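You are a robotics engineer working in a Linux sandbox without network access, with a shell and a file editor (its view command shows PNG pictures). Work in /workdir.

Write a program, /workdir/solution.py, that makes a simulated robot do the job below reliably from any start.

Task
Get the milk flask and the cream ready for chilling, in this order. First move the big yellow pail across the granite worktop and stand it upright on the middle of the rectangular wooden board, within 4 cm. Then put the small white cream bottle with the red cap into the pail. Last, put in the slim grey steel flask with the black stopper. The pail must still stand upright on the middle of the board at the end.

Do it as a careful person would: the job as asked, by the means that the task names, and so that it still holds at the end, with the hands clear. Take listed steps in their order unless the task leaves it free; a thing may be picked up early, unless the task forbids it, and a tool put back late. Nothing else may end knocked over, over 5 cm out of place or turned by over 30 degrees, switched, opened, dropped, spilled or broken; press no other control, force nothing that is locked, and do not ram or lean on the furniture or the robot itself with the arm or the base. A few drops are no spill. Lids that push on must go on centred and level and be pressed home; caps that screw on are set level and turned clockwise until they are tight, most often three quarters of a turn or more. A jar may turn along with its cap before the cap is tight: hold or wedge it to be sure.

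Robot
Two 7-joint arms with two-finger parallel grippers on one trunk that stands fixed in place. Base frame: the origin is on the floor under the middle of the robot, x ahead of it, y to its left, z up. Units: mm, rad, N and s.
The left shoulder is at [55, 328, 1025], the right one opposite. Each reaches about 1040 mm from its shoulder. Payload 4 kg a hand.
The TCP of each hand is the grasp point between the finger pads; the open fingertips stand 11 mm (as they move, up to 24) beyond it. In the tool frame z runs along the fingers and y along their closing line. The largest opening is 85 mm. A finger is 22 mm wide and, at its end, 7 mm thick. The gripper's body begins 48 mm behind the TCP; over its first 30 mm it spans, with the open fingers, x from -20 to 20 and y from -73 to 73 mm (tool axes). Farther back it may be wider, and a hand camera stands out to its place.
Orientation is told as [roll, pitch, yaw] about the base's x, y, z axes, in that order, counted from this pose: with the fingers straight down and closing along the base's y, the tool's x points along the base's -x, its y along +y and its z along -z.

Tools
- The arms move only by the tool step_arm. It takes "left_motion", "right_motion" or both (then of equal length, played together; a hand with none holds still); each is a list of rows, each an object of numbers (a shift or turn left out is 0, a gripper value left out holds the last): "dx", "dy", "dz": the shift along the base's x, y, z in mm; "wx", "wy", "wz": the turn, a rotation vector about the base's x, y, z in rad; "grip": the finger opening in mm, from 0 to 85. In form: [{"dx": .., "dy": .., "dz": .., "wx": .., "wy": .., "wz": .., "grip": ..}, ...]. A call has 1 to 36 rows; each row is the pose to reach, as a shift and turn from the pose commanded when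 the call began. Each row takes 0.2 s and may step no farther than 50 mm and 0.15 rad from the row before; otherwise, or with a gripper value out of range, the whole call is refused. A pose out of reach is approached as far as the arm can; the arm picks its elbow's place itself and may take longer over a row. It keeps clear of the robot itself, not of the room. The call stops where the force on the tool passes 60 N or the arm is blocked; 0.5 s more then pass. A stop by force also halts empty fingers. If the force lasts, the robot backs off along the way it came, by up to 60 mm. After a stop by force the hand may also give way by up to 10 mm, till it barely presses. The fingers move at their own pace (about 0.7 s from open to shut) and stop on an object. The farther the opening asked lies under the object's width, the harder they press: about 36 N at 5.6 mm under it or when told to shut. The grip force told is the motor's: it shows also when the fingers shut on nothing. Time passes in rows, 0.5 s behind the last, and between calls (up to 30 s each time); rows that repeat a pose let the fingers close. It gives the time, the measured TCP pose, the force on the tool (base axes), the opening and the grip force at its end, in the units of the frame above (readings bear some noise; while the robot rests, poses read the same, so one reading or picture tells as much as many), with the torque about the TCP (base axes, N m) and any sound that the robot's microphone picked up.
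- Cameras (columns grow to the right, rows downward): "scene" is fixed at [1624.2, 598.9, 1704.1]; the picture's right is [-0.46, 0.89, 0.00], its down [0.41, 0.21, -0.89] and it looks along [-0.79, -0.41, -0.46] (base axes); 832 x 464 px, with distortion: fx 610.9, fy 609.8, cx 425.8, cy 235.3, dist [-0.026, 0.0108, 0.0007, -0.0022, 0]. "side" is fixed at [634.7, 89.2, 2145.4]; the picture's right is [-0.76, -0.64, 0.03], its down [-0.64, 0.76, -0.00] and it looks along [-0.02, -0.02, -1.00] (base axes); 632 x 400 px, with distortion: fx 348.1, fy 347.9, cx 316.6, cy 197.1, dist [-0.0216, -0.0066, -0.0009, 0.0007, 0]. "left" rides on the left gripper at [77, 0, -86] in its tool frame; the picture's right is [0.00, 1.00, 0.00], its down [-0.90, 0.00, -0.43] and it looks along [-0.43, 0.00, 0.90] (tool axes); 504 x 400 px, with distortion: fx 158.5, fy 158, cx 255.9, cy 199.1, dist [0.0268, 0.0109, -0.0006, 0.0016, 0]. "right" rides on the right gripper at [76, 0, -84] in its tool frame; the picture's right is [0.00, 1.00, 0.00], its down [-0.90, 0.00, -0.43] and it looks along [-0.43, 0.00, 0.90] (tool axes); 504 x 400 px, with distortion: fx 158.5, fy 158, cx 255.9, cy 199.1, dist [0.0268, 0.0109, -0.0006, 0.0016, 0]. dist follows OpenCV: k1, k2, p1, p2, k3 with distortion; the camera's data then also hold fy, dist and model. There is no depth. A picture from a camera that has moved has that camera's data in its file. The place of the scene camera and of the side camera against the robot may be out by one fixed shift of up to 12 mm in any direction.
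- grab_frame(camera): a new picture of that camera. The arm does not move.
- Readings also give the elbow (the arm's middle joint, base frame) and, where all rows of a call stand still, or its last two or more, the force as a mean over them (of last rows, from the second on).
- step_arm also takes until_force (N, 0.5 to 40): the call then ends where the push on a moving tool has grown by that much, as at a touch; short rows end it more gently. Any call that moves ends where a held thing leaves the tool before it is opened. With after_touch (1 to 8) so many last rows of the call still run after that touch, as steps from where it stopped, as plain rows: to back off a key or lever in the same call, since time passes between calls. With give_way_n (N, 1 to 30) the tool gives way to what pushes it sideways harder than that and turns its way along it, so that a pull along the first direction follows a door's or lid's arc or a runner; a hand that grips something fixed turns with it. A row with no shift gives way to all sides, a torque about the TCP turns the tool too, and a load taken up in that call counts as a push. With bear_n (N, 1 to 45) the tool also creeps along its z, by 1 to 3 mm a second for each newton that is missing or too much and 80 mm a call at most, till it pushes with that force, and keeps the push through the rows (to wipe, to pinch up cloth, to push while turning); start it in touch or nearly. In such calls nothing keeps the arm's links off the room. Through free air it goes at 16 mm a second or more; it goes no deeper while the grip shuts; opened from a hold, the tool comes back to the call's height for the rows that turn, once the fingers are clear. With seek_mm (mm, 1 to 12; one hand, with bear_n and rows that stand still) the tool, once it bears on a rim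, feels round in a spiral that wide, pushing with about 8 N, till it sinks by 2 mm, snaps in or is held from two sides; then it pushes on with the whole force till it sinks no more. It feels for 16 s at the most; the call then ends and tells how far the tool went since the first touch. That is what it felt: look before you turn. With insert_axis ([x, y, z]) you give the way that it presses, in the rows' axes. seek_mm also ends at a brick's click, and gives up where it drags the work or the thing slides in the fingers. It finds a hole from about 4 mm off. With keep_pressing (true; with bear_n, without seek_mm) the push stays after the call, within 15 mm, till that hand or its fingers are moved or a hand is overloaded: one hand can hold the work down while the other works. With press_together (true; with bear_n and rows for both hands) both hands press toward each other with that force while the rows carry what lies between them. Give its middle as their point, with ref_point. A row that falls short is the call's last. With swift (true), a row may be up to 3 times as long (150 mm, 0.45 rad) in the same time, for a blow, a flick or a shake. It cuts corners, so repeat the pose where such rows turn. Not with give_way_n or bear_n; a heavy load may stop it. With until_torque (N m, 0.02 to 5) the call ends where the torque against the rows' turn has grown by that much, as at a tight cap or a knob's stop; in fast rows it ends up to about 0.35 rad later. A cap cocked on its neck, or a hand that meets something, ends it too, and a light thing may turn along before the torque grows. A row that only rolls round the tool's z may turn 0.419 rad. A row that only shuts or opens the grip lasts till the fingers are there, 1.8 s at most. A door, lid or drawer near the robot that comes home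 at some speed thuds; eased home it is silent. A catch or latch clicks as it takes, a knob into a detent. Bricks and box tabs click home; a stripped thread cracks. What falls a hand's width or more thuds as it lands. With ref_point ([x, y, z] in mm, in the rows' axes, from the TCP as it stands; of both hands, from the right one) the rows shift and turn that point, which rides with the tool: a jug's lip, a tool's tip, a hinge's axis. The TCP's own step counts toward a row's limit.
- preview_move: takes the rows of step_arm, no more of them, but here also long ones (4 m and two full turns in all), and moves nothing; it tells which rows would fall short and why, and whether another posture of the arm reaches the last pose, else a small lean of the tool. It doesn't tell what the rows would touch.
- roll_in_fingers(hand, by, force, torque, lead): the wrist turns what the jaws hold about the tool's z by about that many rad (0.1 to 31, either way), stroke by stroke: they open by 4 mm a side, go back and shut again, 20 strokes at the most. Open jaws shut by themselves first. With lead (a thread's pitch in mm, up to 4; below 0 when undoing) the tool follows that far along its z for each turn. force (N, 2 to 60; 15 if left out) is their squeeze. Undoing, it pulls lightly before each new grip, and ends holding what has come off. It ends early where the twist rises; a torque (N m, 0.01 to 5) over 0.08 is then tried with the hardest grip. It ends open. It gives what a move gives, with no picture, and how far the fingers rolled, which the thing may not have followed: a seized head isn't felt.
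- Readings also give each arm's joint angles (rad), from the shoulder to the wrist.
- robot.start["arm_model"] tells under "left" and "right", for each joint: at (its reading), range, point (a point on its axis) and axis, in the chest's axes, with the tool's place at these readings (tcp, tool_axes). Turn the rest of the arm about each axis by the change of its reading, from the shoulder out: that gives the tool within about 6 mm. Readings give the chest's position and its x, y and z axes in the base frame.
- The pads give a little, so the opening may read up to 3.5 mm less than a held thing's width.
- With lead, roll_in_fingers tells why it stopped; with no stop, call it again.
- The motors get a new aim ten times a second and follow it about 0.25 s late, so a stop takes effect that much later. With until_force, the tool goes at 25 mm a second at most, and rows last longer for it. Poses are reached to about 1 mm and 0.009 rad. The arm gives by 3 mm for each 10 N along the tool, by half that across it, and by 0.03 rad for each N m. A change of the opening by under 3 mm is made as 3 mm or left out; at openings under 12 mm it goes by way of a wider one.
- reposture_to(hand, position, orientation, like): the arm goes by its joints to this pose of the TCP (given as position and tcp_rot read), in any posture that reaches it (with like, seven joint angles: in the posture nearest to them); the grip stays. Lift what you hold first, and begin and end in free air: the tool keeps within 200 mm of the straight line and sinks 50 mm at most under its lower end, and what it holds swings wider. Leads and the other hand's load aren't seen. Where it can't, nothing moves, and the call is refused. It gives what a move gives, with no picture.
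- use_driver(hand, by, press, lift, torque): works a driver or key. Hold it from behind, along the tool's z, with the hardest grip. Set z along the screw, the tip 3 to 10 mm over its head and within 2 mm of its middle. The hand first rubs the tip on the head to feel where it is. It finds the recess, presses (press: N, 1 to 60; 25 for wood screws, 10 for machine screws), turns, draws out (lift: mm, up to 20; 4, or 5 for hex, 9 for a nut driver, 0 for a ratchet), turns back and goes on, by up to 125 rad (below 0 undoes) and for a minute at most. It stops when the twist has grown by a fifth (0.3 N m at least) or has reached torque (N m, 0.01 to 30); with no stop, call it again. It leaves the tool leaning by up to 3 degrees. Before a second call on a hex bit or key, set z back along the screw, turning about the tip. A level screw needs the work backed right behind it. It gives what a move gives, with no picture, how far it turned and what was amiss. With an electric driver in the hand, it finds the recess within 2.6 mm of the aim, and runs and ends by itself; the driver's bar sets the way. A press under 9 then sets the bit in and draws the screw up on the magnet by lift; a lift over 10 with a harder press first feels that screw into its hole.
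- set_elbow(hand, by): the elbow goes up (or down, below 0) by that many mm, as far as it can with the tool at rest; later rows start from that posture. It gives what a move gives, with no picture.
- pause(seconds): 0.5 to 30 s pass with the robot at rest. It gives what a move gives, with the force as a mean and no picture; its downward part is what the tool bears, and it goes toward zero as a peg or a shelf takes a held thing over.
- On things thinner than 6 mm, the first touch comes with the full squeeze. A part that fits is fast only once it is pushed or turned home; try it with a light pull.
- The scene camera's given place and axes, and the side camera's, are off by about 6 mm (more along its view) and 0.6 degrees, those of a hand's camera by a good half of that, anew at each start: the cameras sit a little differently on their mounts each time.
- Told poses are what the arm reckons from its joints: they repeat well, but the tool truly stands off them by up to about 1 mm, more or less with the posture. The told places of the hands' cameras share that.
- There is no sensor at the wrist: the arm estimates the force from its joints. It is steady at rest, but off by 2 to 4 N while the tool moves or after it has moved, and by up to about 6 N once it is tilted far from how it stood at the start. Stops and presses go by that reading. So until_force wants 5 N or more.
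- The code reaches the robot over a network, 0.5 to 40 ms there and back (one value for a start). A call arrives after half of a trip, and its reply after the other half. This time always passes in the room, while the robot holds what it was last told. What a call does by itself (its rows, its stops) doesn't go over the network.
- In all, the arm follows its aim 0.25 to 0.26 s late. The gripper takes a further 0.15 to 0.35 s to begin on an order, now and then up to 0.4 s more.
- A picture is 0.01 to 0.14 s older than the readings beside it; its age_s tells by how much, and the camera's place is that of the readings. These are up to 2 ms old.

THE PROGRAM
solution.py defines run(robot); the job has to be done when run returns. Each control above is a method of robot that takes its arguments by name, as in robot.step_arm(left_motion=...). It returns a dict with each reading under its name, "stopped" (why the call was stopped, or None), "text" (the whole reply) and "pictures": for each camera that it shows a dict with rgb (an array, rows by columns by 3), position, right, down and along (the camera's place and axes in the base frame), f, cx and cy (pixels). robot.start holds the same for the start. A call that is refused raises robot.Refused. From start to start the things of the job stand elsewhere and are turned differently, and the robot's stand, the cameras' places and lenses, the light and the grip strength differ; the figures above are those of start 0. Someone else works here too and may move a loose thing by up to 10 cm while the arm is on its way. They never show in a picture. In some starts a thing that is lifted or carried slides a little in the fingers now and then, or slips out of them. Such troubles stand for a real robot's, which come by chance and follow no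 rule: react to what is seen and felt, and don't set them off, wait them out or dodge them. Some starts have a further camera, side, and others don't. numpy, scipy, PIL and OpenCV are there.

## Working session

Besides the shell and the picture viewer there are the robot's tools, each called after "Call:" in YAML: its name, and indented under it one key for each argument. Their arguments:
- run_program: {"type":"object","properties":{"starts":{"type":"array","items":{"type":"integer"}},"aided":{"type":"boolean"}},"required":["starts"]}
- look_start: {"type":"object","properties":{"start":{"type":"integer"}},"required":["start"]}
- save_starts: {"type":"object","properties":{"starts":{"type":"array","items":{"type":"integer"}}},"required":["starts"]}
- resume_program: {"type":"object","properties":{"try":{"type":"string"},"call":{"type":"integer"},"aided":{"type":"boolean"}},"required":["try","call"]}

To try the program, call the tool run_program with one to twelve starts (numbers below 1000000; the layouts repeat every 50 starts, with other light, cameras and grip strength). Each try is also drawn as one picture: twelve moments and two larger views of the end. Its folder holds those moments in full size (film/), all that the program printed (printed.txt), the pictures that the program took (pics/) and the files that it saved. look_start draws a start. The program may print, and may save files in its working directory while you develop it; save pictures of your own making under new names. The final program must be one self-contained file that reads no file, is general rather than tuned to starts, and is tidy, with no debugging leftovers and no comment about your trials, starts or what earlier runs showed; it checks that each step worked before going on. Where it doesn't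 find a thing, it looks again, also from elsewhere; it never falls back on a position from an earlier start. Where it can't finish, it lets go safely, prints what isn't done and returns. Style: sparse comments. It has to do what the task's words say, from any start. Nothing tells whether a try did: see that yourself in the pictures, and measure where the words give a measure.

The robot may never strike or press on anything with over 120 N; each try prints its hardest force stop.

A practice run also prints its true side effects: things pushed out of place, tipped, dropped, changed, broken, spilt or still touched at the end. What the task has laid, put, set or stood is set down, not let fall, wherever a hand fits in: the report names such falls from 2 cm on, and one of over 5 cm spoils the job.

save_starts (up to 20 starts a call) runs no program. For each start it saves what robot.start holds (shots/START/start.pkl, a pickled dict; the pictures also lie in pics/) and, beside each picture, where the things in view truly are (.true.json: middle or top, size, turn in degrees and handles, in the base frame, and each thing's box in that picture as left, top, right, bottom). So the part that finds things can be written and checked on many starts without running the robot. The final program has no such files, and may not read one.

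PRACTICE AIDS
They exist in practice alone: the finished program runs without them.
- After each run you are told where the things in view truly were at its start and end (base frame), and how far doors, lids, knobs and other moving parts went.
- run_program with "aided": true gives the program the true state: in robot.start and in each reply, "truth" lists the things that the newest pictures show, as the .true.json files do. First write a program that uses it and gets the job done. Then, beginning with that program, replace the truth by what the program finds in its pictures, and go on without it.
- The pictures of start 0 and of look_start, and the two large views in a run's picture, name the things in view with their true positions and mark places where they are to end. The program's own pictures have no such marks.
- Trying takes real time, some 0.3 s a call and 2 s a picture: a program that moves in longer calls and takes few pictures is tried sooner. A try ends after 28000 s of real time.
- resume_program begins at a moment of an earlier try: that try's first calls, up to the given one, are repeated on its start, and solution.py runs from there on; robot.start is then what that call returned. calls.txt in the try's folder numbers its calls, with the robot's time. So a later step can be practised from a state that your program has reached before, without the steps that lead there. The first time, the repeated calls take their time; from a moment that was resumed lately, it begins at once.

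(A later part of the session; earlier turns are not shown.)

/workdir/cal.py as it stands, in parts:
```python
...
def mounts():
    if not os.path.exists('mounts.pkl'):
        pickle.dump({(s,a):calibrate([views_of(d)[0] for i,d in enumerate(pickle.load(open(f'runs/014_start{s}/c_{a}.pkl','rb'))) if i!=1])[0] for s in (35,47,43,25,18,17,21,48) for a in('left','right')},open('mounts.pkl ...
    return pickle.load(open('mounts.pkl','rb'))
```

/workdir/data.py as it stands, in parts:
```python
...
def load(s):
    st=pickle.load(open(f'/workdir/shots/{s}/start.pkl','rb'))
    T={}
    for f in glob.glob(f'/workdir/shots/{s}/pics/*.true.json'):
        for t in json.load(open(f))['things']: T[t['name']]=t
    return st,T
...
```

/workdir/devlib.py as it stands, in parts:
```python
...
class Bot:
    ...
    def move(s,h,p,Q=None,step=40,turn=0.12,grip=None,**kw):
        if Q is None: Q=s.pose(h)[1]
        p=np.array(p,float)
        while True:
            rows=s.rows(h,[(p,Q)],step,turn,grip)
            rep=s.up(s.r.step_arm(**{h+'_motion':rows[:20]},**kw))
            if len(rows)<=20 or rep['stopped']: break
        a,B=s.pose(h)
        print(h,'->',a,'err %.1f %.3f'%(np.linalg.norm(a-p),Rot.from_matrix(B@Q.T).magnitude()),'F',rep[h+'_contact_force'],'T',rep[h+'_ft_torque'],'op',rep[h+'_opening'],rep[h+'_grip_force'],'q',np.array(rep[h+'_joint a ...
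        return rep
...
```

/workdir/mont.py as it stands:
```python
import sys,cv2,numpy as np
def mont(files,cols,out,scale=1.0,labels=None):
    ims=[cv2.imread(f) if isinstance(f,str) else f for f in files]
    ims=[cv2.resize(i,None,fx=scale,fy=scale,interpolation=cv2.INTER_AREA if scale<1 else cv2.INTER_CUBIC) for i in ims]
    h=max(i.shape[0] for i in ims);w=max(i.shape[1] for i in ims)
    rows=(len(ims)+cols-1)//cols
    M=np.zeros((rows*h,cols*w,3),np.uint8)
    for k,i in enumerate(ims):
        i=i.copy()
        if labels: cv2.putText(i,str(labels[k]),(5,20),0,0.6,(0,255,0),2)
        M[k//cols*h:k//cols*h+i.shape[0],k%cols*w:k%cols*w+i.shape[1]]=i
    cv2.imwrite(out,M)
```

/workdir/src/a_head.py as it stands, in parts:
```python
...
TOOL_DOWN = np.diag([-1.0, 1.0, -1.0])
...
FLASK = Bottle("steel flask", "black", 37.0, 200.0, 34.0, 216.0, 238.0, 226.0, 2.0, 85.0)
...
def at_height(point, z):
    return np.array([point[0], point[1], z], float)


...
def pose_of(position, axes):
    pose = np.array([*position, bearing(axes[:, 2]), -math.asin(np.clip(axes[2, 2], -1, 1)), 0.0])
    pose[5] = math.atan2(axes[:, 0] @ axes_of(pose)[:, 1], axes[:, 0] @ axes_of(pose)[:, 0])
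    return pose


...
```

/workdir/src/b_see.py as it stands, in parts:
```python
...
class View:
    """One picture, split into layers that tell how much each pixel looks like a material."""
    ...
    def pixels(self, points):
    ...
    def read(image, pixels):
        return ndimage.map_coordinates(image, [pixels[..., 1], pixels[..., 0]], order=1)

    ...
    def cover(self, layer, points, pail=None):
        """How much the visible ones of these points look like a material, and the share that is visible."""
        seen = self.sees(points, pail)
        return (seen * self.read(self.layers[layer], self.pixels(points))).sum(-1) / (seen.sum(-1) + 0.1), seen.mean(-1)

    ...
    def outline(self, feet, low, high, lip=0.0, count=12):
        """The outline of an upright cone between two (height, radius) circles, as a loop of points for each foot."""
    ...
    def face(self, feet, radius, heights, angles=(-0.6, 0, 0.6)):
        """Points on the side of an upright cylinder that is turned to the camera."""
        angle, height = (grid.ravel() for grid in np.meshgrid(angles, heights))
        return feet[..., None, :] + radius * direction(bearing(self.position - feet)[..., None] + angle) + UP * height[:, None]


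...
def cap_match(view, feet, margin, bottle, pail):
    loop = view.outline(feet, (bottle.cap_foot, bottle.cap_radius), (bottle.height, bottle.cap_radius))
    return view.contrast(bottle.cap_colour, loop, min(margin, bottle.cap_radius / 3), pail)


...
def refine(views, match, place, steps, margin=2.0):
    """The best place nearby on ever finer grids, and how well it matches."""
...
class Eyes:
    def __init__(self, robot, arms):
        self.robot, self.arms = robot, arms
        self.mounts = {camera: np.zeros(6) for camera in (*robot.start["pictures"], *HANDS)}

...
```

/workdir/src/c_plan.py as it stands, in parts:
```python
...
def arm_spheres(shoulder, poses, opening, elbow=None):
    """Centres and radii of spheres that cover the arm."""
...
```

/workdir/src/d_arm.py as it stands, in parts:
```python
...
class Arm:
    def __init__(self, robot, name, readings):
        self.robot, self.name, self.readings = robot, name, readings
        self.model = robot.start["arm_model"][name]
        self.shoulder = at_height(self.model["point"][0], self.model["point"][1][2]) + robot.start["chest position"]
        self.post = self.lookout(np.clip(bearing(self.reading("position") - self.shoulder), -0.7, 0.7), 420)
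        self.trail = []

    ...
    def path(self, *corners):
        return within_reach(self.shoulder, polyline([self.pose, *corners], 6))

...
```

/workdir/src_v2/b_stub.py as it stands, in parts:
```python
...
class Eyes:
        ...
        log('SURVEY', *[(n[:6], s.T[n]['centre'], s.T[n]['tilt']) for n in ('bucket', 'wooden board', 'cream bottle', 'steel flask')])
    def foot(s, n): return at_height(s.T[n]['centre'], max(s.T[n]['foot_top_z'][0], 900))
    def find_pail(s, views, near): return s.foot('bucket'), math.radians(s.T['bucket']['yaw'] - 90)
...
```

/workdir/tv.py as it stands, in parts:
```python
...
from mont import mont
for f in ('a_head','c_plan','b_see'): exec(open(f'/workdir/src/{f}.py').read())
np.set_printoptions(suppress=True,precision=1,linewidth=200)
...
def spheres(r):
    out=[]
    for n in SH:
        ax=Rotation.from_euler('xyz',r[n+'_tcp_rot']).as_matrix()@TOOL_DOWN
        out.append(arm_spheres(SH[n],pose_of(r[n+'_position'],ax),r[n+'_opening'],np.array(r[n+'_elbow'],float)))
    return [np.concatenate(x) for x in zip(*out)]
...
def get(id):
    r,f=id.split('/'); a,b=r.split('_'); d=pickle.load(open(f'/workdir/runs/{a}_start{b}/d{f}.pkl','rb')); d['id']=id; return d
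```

Call:
run_program:
  starts: [113,100,135,148]
  aided: true

```text
start 113: the program ran to its end; ended at 267 s after 143 calls; force stops 0; side effects: none; picture: runs/015_start113/film.png
truly, at the start (base frame, mm): bucket middle [653.0, 214.0, 1032.0], turned 134.0 degrees; wooden board middle [867.0, 21.0, 908.0], turned -141.0 degrees; cream bottle middle [980.0, -110.0, 984.0], turned 6.0 degrees; pail top [653.0, 214.0, 904.0], turned 134.0 degrees; steel flask middle [798.0, -355.0, 1017.0], turned 166.0 degrees; black scarf middle [288.0, 547.0, 946.0], its own corners [[295.0, 729.0, 903.0], [165.0, 573.0, 846.0], [286.0, 425.0, 851.0], [455.0, 513.0, 906.0]], 46% lying open; oven timer knob middle [514.0, -412.0, 792.0], turned to 0.0 degrees (shut 0.0, open 240.0); oven temperature knob middle [410.0, -497.0, 792.0], turned to 0.0 degrees (shut 0.0, open 255.0); bucket handle middle [749.0, 306.0, 1138.0], turned to 93.0 degrees (shut 93.0, open -93.0); linen cloth middle [409.0, 658.0, 915.0], its own corners [[321.0, 1035.0, 901.0], [67.0, 746.0, 901.0], [450.0, 268.0, 901.0], [736.0, 510.0, 905.0]], 73% lying open; spectacles middle [394.0, 754.0, 982.0], turned -167.0 degrees; oven function knob middle [303.0, -584.0, 792.0], turned to 0.0 degrees (shut 0.0, open 120.0); steel flask stopper middle [798.0, -355.0, 1127.0], turned 166.0 degrees; bombilla straw middle [736.0, 499.0, 990.0], turned 61.0 degrees
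truly, at the end (base frame, mm): bucket middle [848.0, 25.0, 1048.0], turned 84.0 degrees; wooden board middle [867.0, 21.0, 908.0], turned -141.0 degrees; cream bottle middle [882.0, -17.0, 1004.0], turned 13.0 degrees; pail top [848.0, 25.0, 920.0], turned 84.0 degrees; steel flask middle [860.0, 72.0, 1037.0], turned -165.0 degrees
truly, parts that move: oven timer knob turns from 0 (shut) to 240 (open) degrees: 0 at the start, 0 to 0 on the way, 0 at the end; oven temperature knob turns from 0 (shut) to 255 (open) degrees: 0 at the start, 0 to 0 on the way, 0 at the end; bucket handle turns from 93 (shut) to -93 (open) degrees: 93 at the start, 93 to 93 on the way, 93 at the end; oven function knob turns from 0 (shut) to 120 (open) degrees: 0 at the start, 0 to 0 on the way, 0 at the end; kettle lid turns from 0 (shut) to 82 (open) degrees: -0 at the start, -0 to -0 on the way, -0 at the end; kettle switch turns from 0 (shut) to 14 (open) degrees: 0 at the start, 0 to 0 on the way, 0 at the end
Done: the pail stands on the board with the cream and the flask in it.

start 100: the program ran to its end; ended at 201 s after 112 calls; force stops 0; side effects: none; picture: runs/015_start100/film.png
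truly, at the start (base frame, mm): bucket middle [627.0, 311.0, 1032.0], turned -140.0 degrees; wooden board middle [810.0, 81.0, 908.0], turned 40.0 degrees; cream bottle middle [721.0, -206.0, 984.0], turned 29.0 degrees; pail top [627.0, 311.0, 904.0], turned -140.0 degrees; steel flask middle [809.0, -292.0, 1017.0], turned 40.0 degrees; bucket handle middle [541.0, 413.0, 1138.0], turned to 93.0 degrees (shut 93.0, open -93.0); oven temperature knob middle [376.0, -417.0, 792.0], turned to 0.0 degrees (shut 0.0, open 255.0); oven timer knob middle [478.0, -331.0, 792.0], turned to 0.0 degrees (shut 0.0, open 240.0); black scarf middle [233.0, 624.0, 946.0], its own corners [[237.0, 806.0, 903.0], [110.0, 648.0, 846.0], [234.0, 502.0, 851.0], [401.0, 593.0, 906.0]], 46% lying open; lid middle [721.0, -206.0, 1063.0], turned 29.0 degrees; oven function knob middle [270.0, -506.0, 792.0], turned to 0.0 degrees (shut 0.0, open 120.0); bombilla straw middle [682.0, 585.0, 990.0], turned 62.0 degrees; steel flask stopper middle [809.0, -292.0, 1127.0], turned 40.0 degrees
truly, at the end (base frame, mm): bucket middle [810.0, 78.0, 1048.0], turned -160.0 degrees; wooden board middle [810.0, 81.0, 908.0], turned 40.0 degrees; cream bottle middle [854.0, 44.0, 1004.0], turned 48.0 degrees; pail top [810.0, 78.0, 920.0], turned -160.0 degrees; steel flask middle [825.0, 126.0, 1037.0], turned 68.0 degrees; bucket handle middle [765.0, 203.0, 1154.0], turned to 93.0 degrees (shut 93.0, open -93.0); steel flask stopper middle [825.0, 126.0, 1147.0], turned 68.0 degrees
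truly, parts that move: bucket handle turns from 93 (shut) to -93 (open) degrees: 93 at the start, 93 to 93 on the way, 93 at the end; oven temperature knob turns from 0 (shut) to 255 (open) degrees: 0 at the start, 0 to 0 on the way, 0 at the end; oven timer knob turns from 0 (shut) to 240 (open) degrees: 0 at the start, 0 to 0 on the way, 0 at the end; oven function knob turns from 0 (shut) to 120 (open) degrees: 0 at the start, 0 to 0 on the way, 0 at the end; kettle lid turns from 0 (shut) to 82 (open) degrees: -0 at the start, -0 to -0 on the way, -0 at the end; kettle switch turns from 0 (shut) to 14 (open) degrees: 0 at the start, 0 to 0 on the way, 0 at the end
Done: the pail stands on the board with the cream and the flask in it.

start 135: the program ran to its end; ended at 243 s after 143 calls; force stops 0; side effects: none; picture: runs/015_start135/film.png
truly, at the start (base frame, mm): bucket middle [713.0, 332.0, 1032.0], turned -136.0 degrees; wooden board middle [976.0, 166.0, 908.0], turned 134.0 degrees; cream bottle middle [875.0, -379.0, 984.0], turned -155.0 degrees; pail top [713.0, 332.0, 904.0], turned -136.0 degrees; steel flask middle [944.0, -289.0, 1017.0], turned 9.0 degrees; bucket handle middle [621.0, 427.0, 1138.0], turned to 93.0 degrees (shut 93.0, open -93.0); black scarf middle [298.0, 617.0, 946.0], its own corners [[289.0, 798.0, 903.0], [174.0, 631.0, 846.0], [308.0, 495.0, 851.0], [468.0, 597.0, 906.0]], 46% lying open; oven temperature knob middle [514.0, -412.0, 792.0], turned to 0.0 degrees (shut 0.0, open 255.0); oven function knob middle [415.0, -508.0, 792.0], turned to 0.0 degrees (shut 0.0, open 120.0); oven timer knob middle [610.0, -319.0, 792.0], turned to 0.0 degrees (shut 0.0, open 240.0); front left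 burner knob middle [317.0, -603.0, 792.0], turned to 0.0 degrees (shut 0.0, open 180.0)
truly, at the end (base frame, mm): bucket middle [944.0, 169.0, 1048.0], turned -172.0 degrees; wooden board middle [976.0, 166.0, 908.0], turned 134.0 degrees; cream bottle middle [875.0, -379.0, 984.0], turned -155.0 degrees; pail top [944.0, 169.0, 920.0], turned -172.0 degrees; steel flask middle [944.0, -289.0, 1017.0], turned 9.0 degrees
truly, parts that move: bucket handle turns from 93 (shut) to -93 (open) degrees: 93 at the start, 93 to 93 on the way, 93 at the end; oven temperature knob turns from 0 (shut) to 255 (open) degrees: 0 at the start, 0 to 0 on the way, 0 at the end; oven function knob turns from 0 (shut) to 120 (open) degrees: 0 at the start, 0 to 0 on the way, 0 at the end; oven timer knob turns from 0 (shut) to 240 (open) degrees: 0 at the start, 0 to 0 on the way, 0 at the end; front left burner knob turns from 0 (shut) to 180 (open) degrees: 0 at the start, 0 to 0 on the way, 0 at the end; kettle switch turns from 0 (shut) to 14 (open) degrees: 0 at the start, 0 to 0 on the way, 0 at the end; kettle lid turns from 0 (shut) to 82 (open) degrees: -0 at the start, -0 to -0 on the way, -0 at the end
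Looking again: the pail has moved.
Looking again: the fingers did not get over the pail's rim.
Looking again: the fingers did not get over the pail's rim.
Looking again: the fingers did not get over the pail's rim.
Looking again: the fingers did not get over the pail's rim.
Looking again: the fingers did not get over the pail's rim.
Looking again: the fingers did not get over the pail's rim.
Looking again: the fingers did not get over the pail's rim.
Not done: the cream bottle is not in the pail; the steel flask is not in the pail.

start 148: the program ran to its end; ended at 368 s after 194 calls; force stops 0; side effects: none; picture: runs/015_start148/film.png
truly, at the start (base frame, mm): bucket middle [667.0, 272.0, 1032.0], turned 128.0 degrees; wooden board middle [866.0, 45.0, 908.0], turned -135.0 degrees; cream bottle middle [833.0, -272.0, 984.0], turned 45.0 degrees; pail top [667.0, 272.0, 904.0], turned 128.0 degrees; steel flask middle [721.0, -274.0, 1017.0], turned -143.0 degrees; black scarf middle [276.0, 582.0, 946.0], its own corners [[274.0, 763.0, 903.0], [152.0, 602.0, 846.0], [280.0, 460.0, 851.0], [444.0, 555.0, 906.0]], 46% lying open; steel flask stopper middle [721.0, -274.0, 1127.0], turned -143.0 degrees; oven temperature knob middle [446.0, -455.0, 792.0], turned to 0.0 degrees (shut 0.0, open 255.0); oven timer knob middle [546.0, -366.0, 792.0], turned to 0.0 degrees (shut 0.0, open 240.0); bucket handle middle [771.0, 354.0, 1138.0], turned to 93.0 degrees (shut 93.0, open -93.0); oven function knob middle [343.0, -547.0, 792.0], turned to 0.0 degrees (shut 0.0, open 120.0); linen cloth middle [392.0, 699.0, 915.0], its own corners [[287.0, 1071.0, 901.0], [46.0, 771.0, 901.0], [451.0, 310.0, 901.0], [725.0, 565.0, 905.0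]], 73% lying open; spectacles middle [372.0, 794.0, 982.0], turned -164.0 degrees
truly, at the end (base frame, mm): bucket middle [855.0, 49.0, 1048.0], turned 88.0 degrees; wooden board middle [866.0, 45.0, 908.0], turned -135.0 degrees; cream bottle middle [892.0, 9.0, 1004.0], turned 24.0 degrees; pail top [855.0, 49.0, 920.0], turned 88.0 degrees; steel flask middle [870.0, 100.0, 1037.0], turned -119.0 degrees
truly, parts that move: oven temperature knob turns from 0 (shut) to 255 (open) degrees: 0 at the start, 0 to 0 on the way, 0 at the end; oven timer knob turns from 0 (shut) to 240 (open) degrees: 0 at the start, 0 to 0 on the way, 0 at the end; bucket handle turns from 93 (shut) to -93 (open) degrees: 93 at the start, 93 to 93 on the way, 93 at the end; oven function knob turns from 0 (shut) to 120 (open) degrees: 0 at the start, 0 to 0 on the way, 0 at the end; kettle switch turns from 0 (shut) to 14 (open) degrees: 0 at the start, 0 to 0 on the way, 0 at the end; kettle lid turns from 0 (shut) to 82 (open) degrees: -0 at the start, -0 to -0 on the way, -0 at the end
Done: the pail stands on the board with the cream and the flask in it.
```

```bash
cd /workdir; grep -v vote runs/015_start135/log.txt | head -48 | cut -c1-200; echo; grep -v vote runs/015_start148/log.txt | cut -c1-200
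```

```text
mount [ 0.5 -2.1  4.4 -4.3  9.1  1.9] 1551 1894
mount [-1.5  3.9 -6.   5.6  4.9  1.5] 658 1211
SURVEY f16 t55 off 306 bucke [711. 329.] e[-2. -3.] woode [970. 167.] e[-6.  1.] cream [ 873. -377.] e[-2.  2.] steel [ 939. -290.] e[-5. -1.]
  spout lead 22.36
haul left 0.79 1 [ -95. -125.] [943.4 171.6 916. ] spout err 1.0
    track f17 bucke [ 1. -4.] 0.68
    track f18 bucke [ 6. 16.] 0.15
TROUBLE the pail has moved 67.3
SURVEY f22 t75 off 312 bucke [683. 285.] e[-3. -3.] woode [970. 164.] e[-6. -2.] cream [ 873. -378.] e[-2.  1.] steel [ 940. -290.] e[-4. -1.]
  spout lead 20.73
haul left 0.79 1 [-101. -131.] [943.8 168.6 916. ] spout err 2.0
    track f23 bucke [-1. -5.] 0.72
    track f24 bucke [ 1. -5.] 0.63
    track f25 bucke [ 1. -6.] 0.58
    over [938.0, 170.0, 1091.0] tilt 1 956.0 op 10.4 F [-0.6  1.1 -4.1]
    stopped: stopped in row 10 (left hand): the force on the tool changed by as much as was asked; the 
  down [ 0.   1.6 -0.5]
SURVEY f33 t116 off 35 bucke [940. 168.] e[-4. -1.] woode [974. 164.] e[-2. -2.] cream [ 873. -378.] e[-2.  1.] steel [ 939. -290.] e[-5. -1.]
  spout lead 14.99
haul left 0.7 1 [-131. -131.] [947.9 168.9 916. ] spout err 1.0
    track f34 bucke [-2. -5.] 0.81
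TROUBLE the fingers did not get over the pail's rim 124.3
SURVEY f38 t135 off 34 bucke [939. 168.] e[-5. -1.] woode [973. 164.] e[-3. -2.] cream [ 872. -377.] e[-3.  2.] steel [ 939. -290.] e[-5. -1.]
  spout lead 12.44
haul left 0.7 1 [-131. -131.] [946.6 168.7 916. ] spout err 1.0
    track f39 bucke [-1. -5.] 0.8
TROUBLE the fingers did not get over the pail's rim 144.3
SURVEY f43 t153 off 35 bucke [939. 168.] e[-5. -1.] woode [974. 163.] e[-2. -3.] cream [ 872. -377.] e[-3.  2.] steel [ 939. -290.] e[-5. -1.]
  spout lead 16.18
haul left 0.7 1 [-131. -131.] [947.1 168.1 916. ] spout err 1.0
    track f44 bucke [-2. -6.] 0.8
TROUBLE the fingers did not get over the pail's rim 161.5
SURVEY f48 t170 off 34 bucke [939. 168.] e[-5. -1.] woode [973. 164.] e[-3. -2.] cream [ 872. -377.] e[-3.  2.] steel [ 939. -290.] e[-5. -1.]
  spout lead 11.52
haul left 0.7 1 [-131. -131.] [946.1 168.8 916. ] spout err 1.0
    track f49 bucke [-1. -6.] 0.8
TROUBLE the fingers did not get over the pail's rim 179.1
SURVEY f53 t188 off 35 bucke [939. 167.] e[-5. -2.] woode [974. 163.] e[-2. -3.] cream [ 872. -378.] e[-3.  1.] steel [ 939. -290.] e[-5. -1.]
  spout lead 14.51
haul left 0.7 1 [-131. -131.] [947.7 168.2 916. ] spout err 1.0
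    track f54 bucke [-3. -5.] 0.82
TROUBLE the fingers did not get over the pail's rim 196.8
SURVEY f58 t208 off 34 bucke [939. 168.] e[-5. -1.] woode [973. 164.] e[-3. -2.] cream [ 872. -377.] e[-3.  2.] steel [ 939. -290.] e[-5. -1.]
  spout lead 12.46
haul left 0.7 1 [-131. -131.] [946.5 168.7 916. ] spout err 1.0
    track f59 bucke [-2. -5.] 0.81
TROUBLE the fingers did not get over the pail's rim 216.8
SURVEY f63 t226 off 35 bucke [939. 167.] e[-5. -2.] woode [975. 163.] e[-1. -3.] cream [ 874. -379.] e[-1.  0.] steel [ 939. -290.] e[-5. -1.]

mount [  0.2  -2.8 -11.7  -2.9  -4.2  -5.5] 1172 1529
mount [-0.4  0.3 -3.7  6.8  4.1  3.4] 676 1163
SURVEY f16 t59 off 303 bucke [667. 272.] e[0. 0.] woode [868.  45.] e[2. 0.] cream [ 835. -272.] e[2. 0.] steel [ 722. -275.] e[ 1. -1.]
  spout lead 10.65
haul left 0.87 1 [ -88. -128.] [855.3  49.8 916. ] spout err 4.0
    track f17 bucke [-3. -2.] 0.79
    track f18 bucke [-0. -1.] 0.7
    track f19 bucke [-2. -4.] 0.71
    over [842.0, 53.0, 1086.0] tilt 2 947.0 op 10.4 F [ 2.7  0.1 -4.9]
    stopped: stopped in row 10 (left hand): the force on the tool changed by as much as was asked; the 
  down [-0.1  1.5  2.2]
SURVEY f27 t98 off 11 bucke [856.  50.] e[1. 1.] woode [866.  45.] e[ 0. -0.] cream [ 835. -272.] e[ 2. -0.] steel [ 723. -275.] e[ 2. -1.]
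carry steel flask right pitch 41 skews 0 0 [533.1 273.9 900. ] merit 13 RELAY
    track f32 steel [ 1. -0.] 0.75
    track f33 steel [ 1. -1.] 0.76
    track f34 steel [-3. -1.] 0.86
    track f35 steel [-2. -3.] 0.69
  down None [0.3 0.  5. ]
SURVEY f40 t158 off 11 bucke [856.  50.] e[1. 1.] woode [867.  45.] e[1. 0.] cream [ 835. -272.] e[ 2. -0.] steel [533. 277.] e[-3. -1.]
carry cream bottle right pitch 41 skews 0 0 [615.9 184.1 900. ] merit 15 RELAY
    track f45 cream [ 0. -1.] 0.96
    track f46 cream [ 2. -1.] 0.97
    track f47 cream [ 1. -2.] 0.97
    track f48 cream [ 1. -2.] 0.94
  down None [-0.9  0.4  6. ]
SURVEY f56 t242 off 11 bucke [856.  50.] e[1. 1.] woode [866.  45.] e[-0.  0.] cream [613. 186.] e[0. 1.] steel [533. 277.] e[-3. -1.]
carry cream bottle left pitch 45 skews 48 -6 [892.7   9.4 920. ] merit 17 STOW
    track f57 cream [-0.  1.] 0.97
    track f58 cream [0. 1.] 0.97
    track f59 cream [0. 1.] 0.97
    track f60 cream [-0.  1.] 0.97
    track f64 bucke [1. 0.] 0.73
    over [817.0, 40.0, 1296.0] tilt 14 1204.0 op 33.2 F [ 3.4  3.1 -4. ]
  down None [-0.7  0.2  4.9]
SURVEY f70 t313 off 12 bucke [855.  50.] e[0. 1.] woode [866.  45.] e[ 0. -0.] cream [888.  12.] e[-4.  3.] steel [535. 278.] e[-1.  0.]
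carry steel flask right pitch 35 skews 0 0 [870.5  96.3 920. ] merit 18 STOW
    track f71 steel [-0. -2.] 0.76
    track f72 steel [-0. -3.] 0.76
    track f73 steel [-0. -2.] 0.73
    track f74 steel [ 0. -2.] 0.91
    track f78 bucke [0. 1.] 0.72
    over [793.0, 57.0, 1329.0] tilt 13 1203.0 op 67.6 F [-0.2  2.6 -4.3]
  down None [-0.7  0.1  5. ]
SURVEY f83 t368 off 11 bucke [856.  50.] e[1. 1.] woode [866.  45.] e[0. 0.] cream [888.  12.] e[-4.  3.] steel [870. 102.] e[0. 2.]
```

```bash
cd /workdir && grep -v "vote\|track" runs/015_start113/log.txt | cut -c1-200; for r in 113 100 148; do grep vote runs/015_start$r/log.txt | awk '{printf "%s %s, ", substr($1,1,1), $NF}'; echo; done; python3 -c "
from mont import mont; import glob
f=sorted(glob.glob('runs/015*/bare*.png')); print(f); mont(f,4,'v/a.png',1.3)"
```

```text
mount [ 4.  -3.3 -4.  -1.7  0.1  1.9] 957 1248
mount [ 1.7  4.3 -0.3  1.7 -2.3 -0.7] 1084 1501
SURVEY f16 t59 off 287 bucke [650. 213.] e[-3. -1.] woode [863.  20.] e[-4. -1.] cream [ 977. -110.] e[-3. -0.] steel [ 796. -356.] e[-2. -1.]
carry cream bottle right pitch 37 skews 0 0 [ 677.3 -295.   900. ] merit 13 RELAY
  down None [0.3 0.2 3.6]
SURVEY f28 t110 off 287 bucke [651. 213.] e[-2. -1.] woode [864.  20.] e[-3. -1.] cream [ 675. -295.] e[-1. -0.] steel [ 797. -356.] e[-1. -1.]
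  spout lead 29.63
haul left 0.87 1 [ -85. -135.] [849.1  25.8 916. ] spout err 1.0
    over [846.0, 32.0, 1097.0] tilt 1 960.0 op 10.1 F [ 0.2 -0.8 -4.3]
  down [-0.1  1.1 -0.2]
SURVEY f39 t154 off 21 bucke [845.  24.] e[-3. -1.] woode [866.  22.] e[-1.  1.] cream [ 675. -295.] e[-1. -0.] steel [ 797. -355.] e[-1. -0.]
carry cream bottle left pitch 45 skews 0 -6 [881.6 -17.4 920. ] merit 17 STOW
    over [809.0, 17.0, 1297.0] tilt 15 1204.0 op 33.2 F [-0.3 -0.7 -2.3]
  down None [-0.9  0.7  4.4]
SURVEY f52 t212 off 22 bucke [844.  24.] e[-4. -1.] woode [867.  23.] e[-0.  2.] cream [876. -15.] e[-6.  2.] steel [ 796. -355.] e[-2. -0.]
carry steel flask right pitch 39 skews 0 0 [859.5  70.3 920. ] merit 18 STOW
    over [779.0, 31.0, 1329.0] tilt 15 1204.0 op 67.6 F [ 1.1 -1.6 -6.2]
  down None [-1.2 -0.3  3.7]
SURVEY f65 t267 off 22 bucke [844.  24.] e[-4. -1.] woode [866.  24.] e[-1.  3.] cream [876. -15.] e[-6.  2.] steel [855.  72.] e[-5.  0.]
p 2.38, b 1.8, c 2.59, s 1.48, p 2.44, b 1.86, c 2.0, s 1.64, b 1.29, p 2.48, b 1.29, c 1.38, s 1.6, p 2.55, b 1.32, c 1.41, s 2.28, p 2.49, b 1.24, c 1.43, s 1.54, 
p 2.47, b 1.94, c 2.62, s 1.16, b 1.24, p 2.35, b 1.61, c 2.79, s 1.16, p 2.43, b 1.6, c 1.27, s 1.82, p 2.41, b 1.59, c 1.55, s 1.93, 
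p 2.17, b 2.18, c 2.17, s 1.75, b 1.81, p 2.48, b 1.95, c 1.54, s 1.25, p 2.5, b 1.96, c 2.06, s 0.34, s 1.02, p 2.52, b 1.86, c 2.56, s 0.55, s 0.83, s 0.64, s 0.64, s 1.34, p 2.53, b 1.9, c 1.64, s 0.78, s 1.47, p 2.51, b 1.96, c 1.67, s 2.43, 
['runs/015_start113/bare020.png', 'runs/015_start148/bare031.png', 'runs/015_start148/bare044.png']
```

View /workdir/v/a.png

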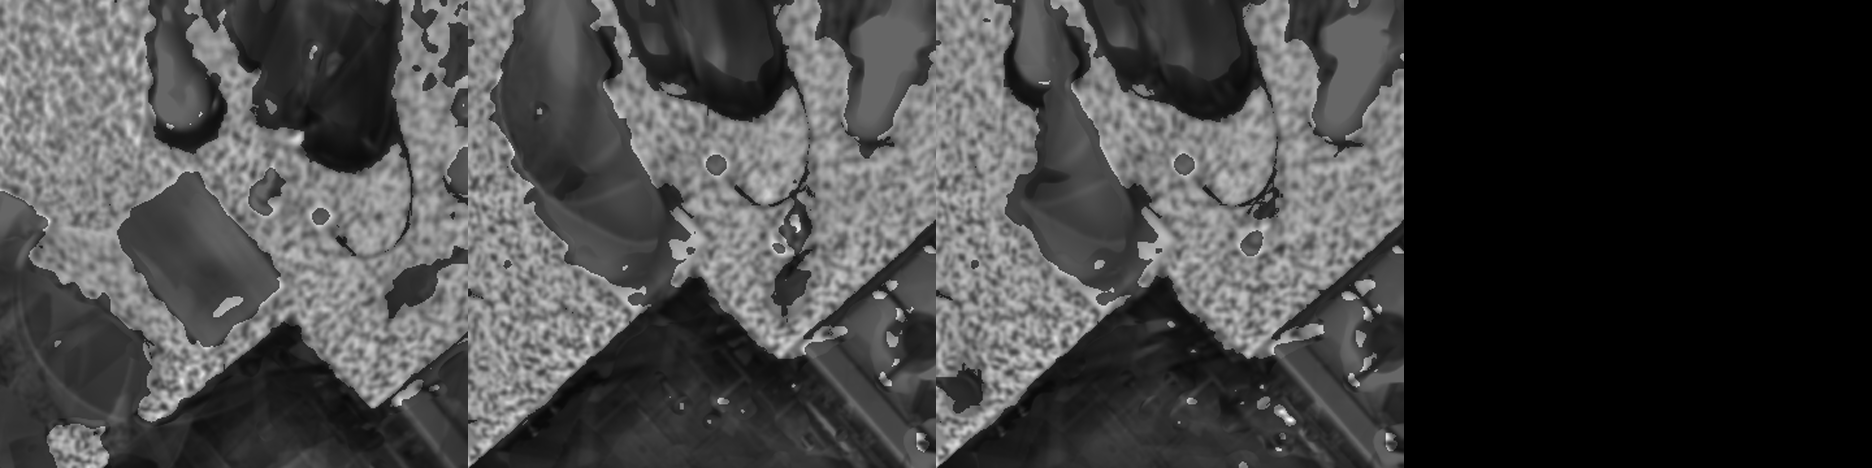

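```bash
cd /workdir && cat > fv.py <<'E'
import sys,time,glob,pickle,os,re
from mont import mont
for f in ('a_head','c_plan','b_see'): exec(open(f'/workdir/src/{f}.py').read())
def log(*a): pass
def debug_image(*a): pass
np.set_printoptions(suppress=True,precision=2,linewidth=200)
SH={'left':np.array([60,330,1025.]),'right':np.array([60,-330,1025.])}
def spheres(r):
    out=[]
    for n in SH:
        ax=Rotation.from_euler('xyz',r[n+'_tcp_rot']).as_matrix()@TOOL_DOWN
        out.append(arm_spheres(SH[n],pose_of(r[n+'_position'],ax),r[n+'_opening'],np.array(r[n+'_elbow'],float)))
        if r[n+'_opening']>3 and r[n+'_grip_force']>10: out.append(([r[n+'_position']],[.6*r[n+'_opening']]))
    return [np.concatenate(x) for x in zip(*out)]
def rdir(run): a,b=run.split('_'); return f'/workdir/runs/{a}_start{b}'
def frame(run,n):
    d=pickle.load(open(f'{rdir(run)}/f{n:03d}.pkl','rb')); M=pickle.load(open(rdir(run)+'/mounts.pkl','rb'))
    (c,p),=d['pictures'].items(); v=View(c,p,M[c],spheres(d['readings'])); v.T=d['truth']; v.r=d['readings']; return v
def survey_frames(run):
    cams=[list(pickle.load(open(f,'rb'))['pictures'])[0] for f in sorted(glob.glob(rdir(run)+'/f*.pkl'))]
    out=[]
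    for m in re.finditer(r'SURVEY f(\d+)',open(rdir(run)+'/log.txt').read()):
        n=int(m[1]); k=max(i for i in range(n) if cams[i]=='scene'); out.append(range(k+1,n+1))
    return out
def runs(pat): return [r.split('/')[-1].replace('start','') for r in sorted(glob.glob('/workdir/runs/'+pat)) if os.path.exists(r+'/mounts.pkl')]
def foot(T,n): return at_height(T[n]['centre'],max(T[n]['foot_top_z'][0],900))
def board_of(T):
    B=T['wooden board']; return np.array([*B['centre'][:2],np.radians(B['yaw']+(90 if B['size'][0]<B['size'][1] else 0))])
def layers(v):
    L=v.layers; im=np.zeros(v.clear.shape+(3,))
    for n,c in (('yellow',(0,255,255)),('wood',(0,110,220)),('red',(0,0,255)),('white',(255,255,255)),('black',(200,0,0)),('steel',(0,160,0))): im=np.maximum(im,L[n][...,None]*c)
    return (im*(0.25+0.75*v.clear[...,None])+40*(1-v.clear[...,None])).clip(0,255).astype(np.uint8)
def bgr(v): return v.picture['rgb'][...,::-1].copy()
def crop(v,im,P,r,h,n=240):
    q=v.pixels(v.outline(P,(0,r),(h,r))); lo=q.min(0); hi=q.max(0); c=(lo+hi)/2; s=min(max(hi-lo),400)
    M=np.array([[n/s,0,n/2-c[0]*n/s],[0,n/s,n/2-c[1]*n/s]]); return cv2.warpAffine(im,M,(n,n))
E
cat > x.py <<'E'
from fv import *
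ims=[]
for run,k in (('015_148',2),('015_148',1),('015_100',0),('015_113',0)):
    fr=survey_frames(run)[k]; V=[frame(run,n) for n in fr][:4]; T=V[-1].T; F=foot(T,'steel flask'); P=foot(T,'bucket')
    for v in V:
        m=functools.partial(bottle_match,bottle=FLASK,pail=P); f,s=refine([v],m,F,(4,4,0),5)
        print(run,v.camera,(f-F)[:2].round(),np.array([*cap_match(v,f,5,FLASK,P),v.cover('black',v.face(f,17,[235],range(6)),P)[0],*v.cover('steel',v.face(f,37,[40,80,120,160]),P),m(v,f,5)[0]]))
        ims+=[crop(v,bgr(v),F,60,250),crop(v,layers(v),F,60,250)]
mont(ims,8,'v/a.png')
E
python3 x.py
```

```text
015_148 scene [-1.  2.] [-0.17  1.    0.08  0.87  1.   -0.02]
015_148 right [-0.  0.] [0.   0.   0.   0.99 0.75 0.  ]
015_148 left [1. 7.] [0.74 0.4  0.85 0.56 0.83 0.77]
015_148 side [-4.  5.] [0.78 1.   0.8  0.92 1.   0.77]
015_148 scene [0. 0.] [-0.23  0.26  0.    0.    0.   -0.  ]
015_148 right [4. 1.] [0.87 1.   0.98 0.89 1.   1.03]
015_148 left [0. 0.] [0.   0.   0.   0.96 1.   0.  ]
015_148 side [3. 2.] [0.8  1.   0.95 0.82 1.   0.93]
015_100 scene [0. 4.] [0.36 1.   0.98 0.98 1.   0.45]
015_100 right [-2. -4.] [0.6  1.   0.98 0.99 1.   0.76]
015_100 left [0. 0.] [0.83 0.21 0.   0.58 1.   0.  ]
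015_100 side [-1.  3.] [0.85 1.   0.98 0.99 1.   1.08]
015_113 scene [-16. -11.] [0.56 1.   0.97 0.78 1.   0.61]
015_113 right [-3. -2.] [0.74 1.   0.98 0.98 1.   0.94]
015_113 left [0. 0.] [0.   0.   0.   0.91 0.92 0.  ]
015_113 side [-2. -6.] [0.91 1.   0.98 0.97 1.   1.14]
```

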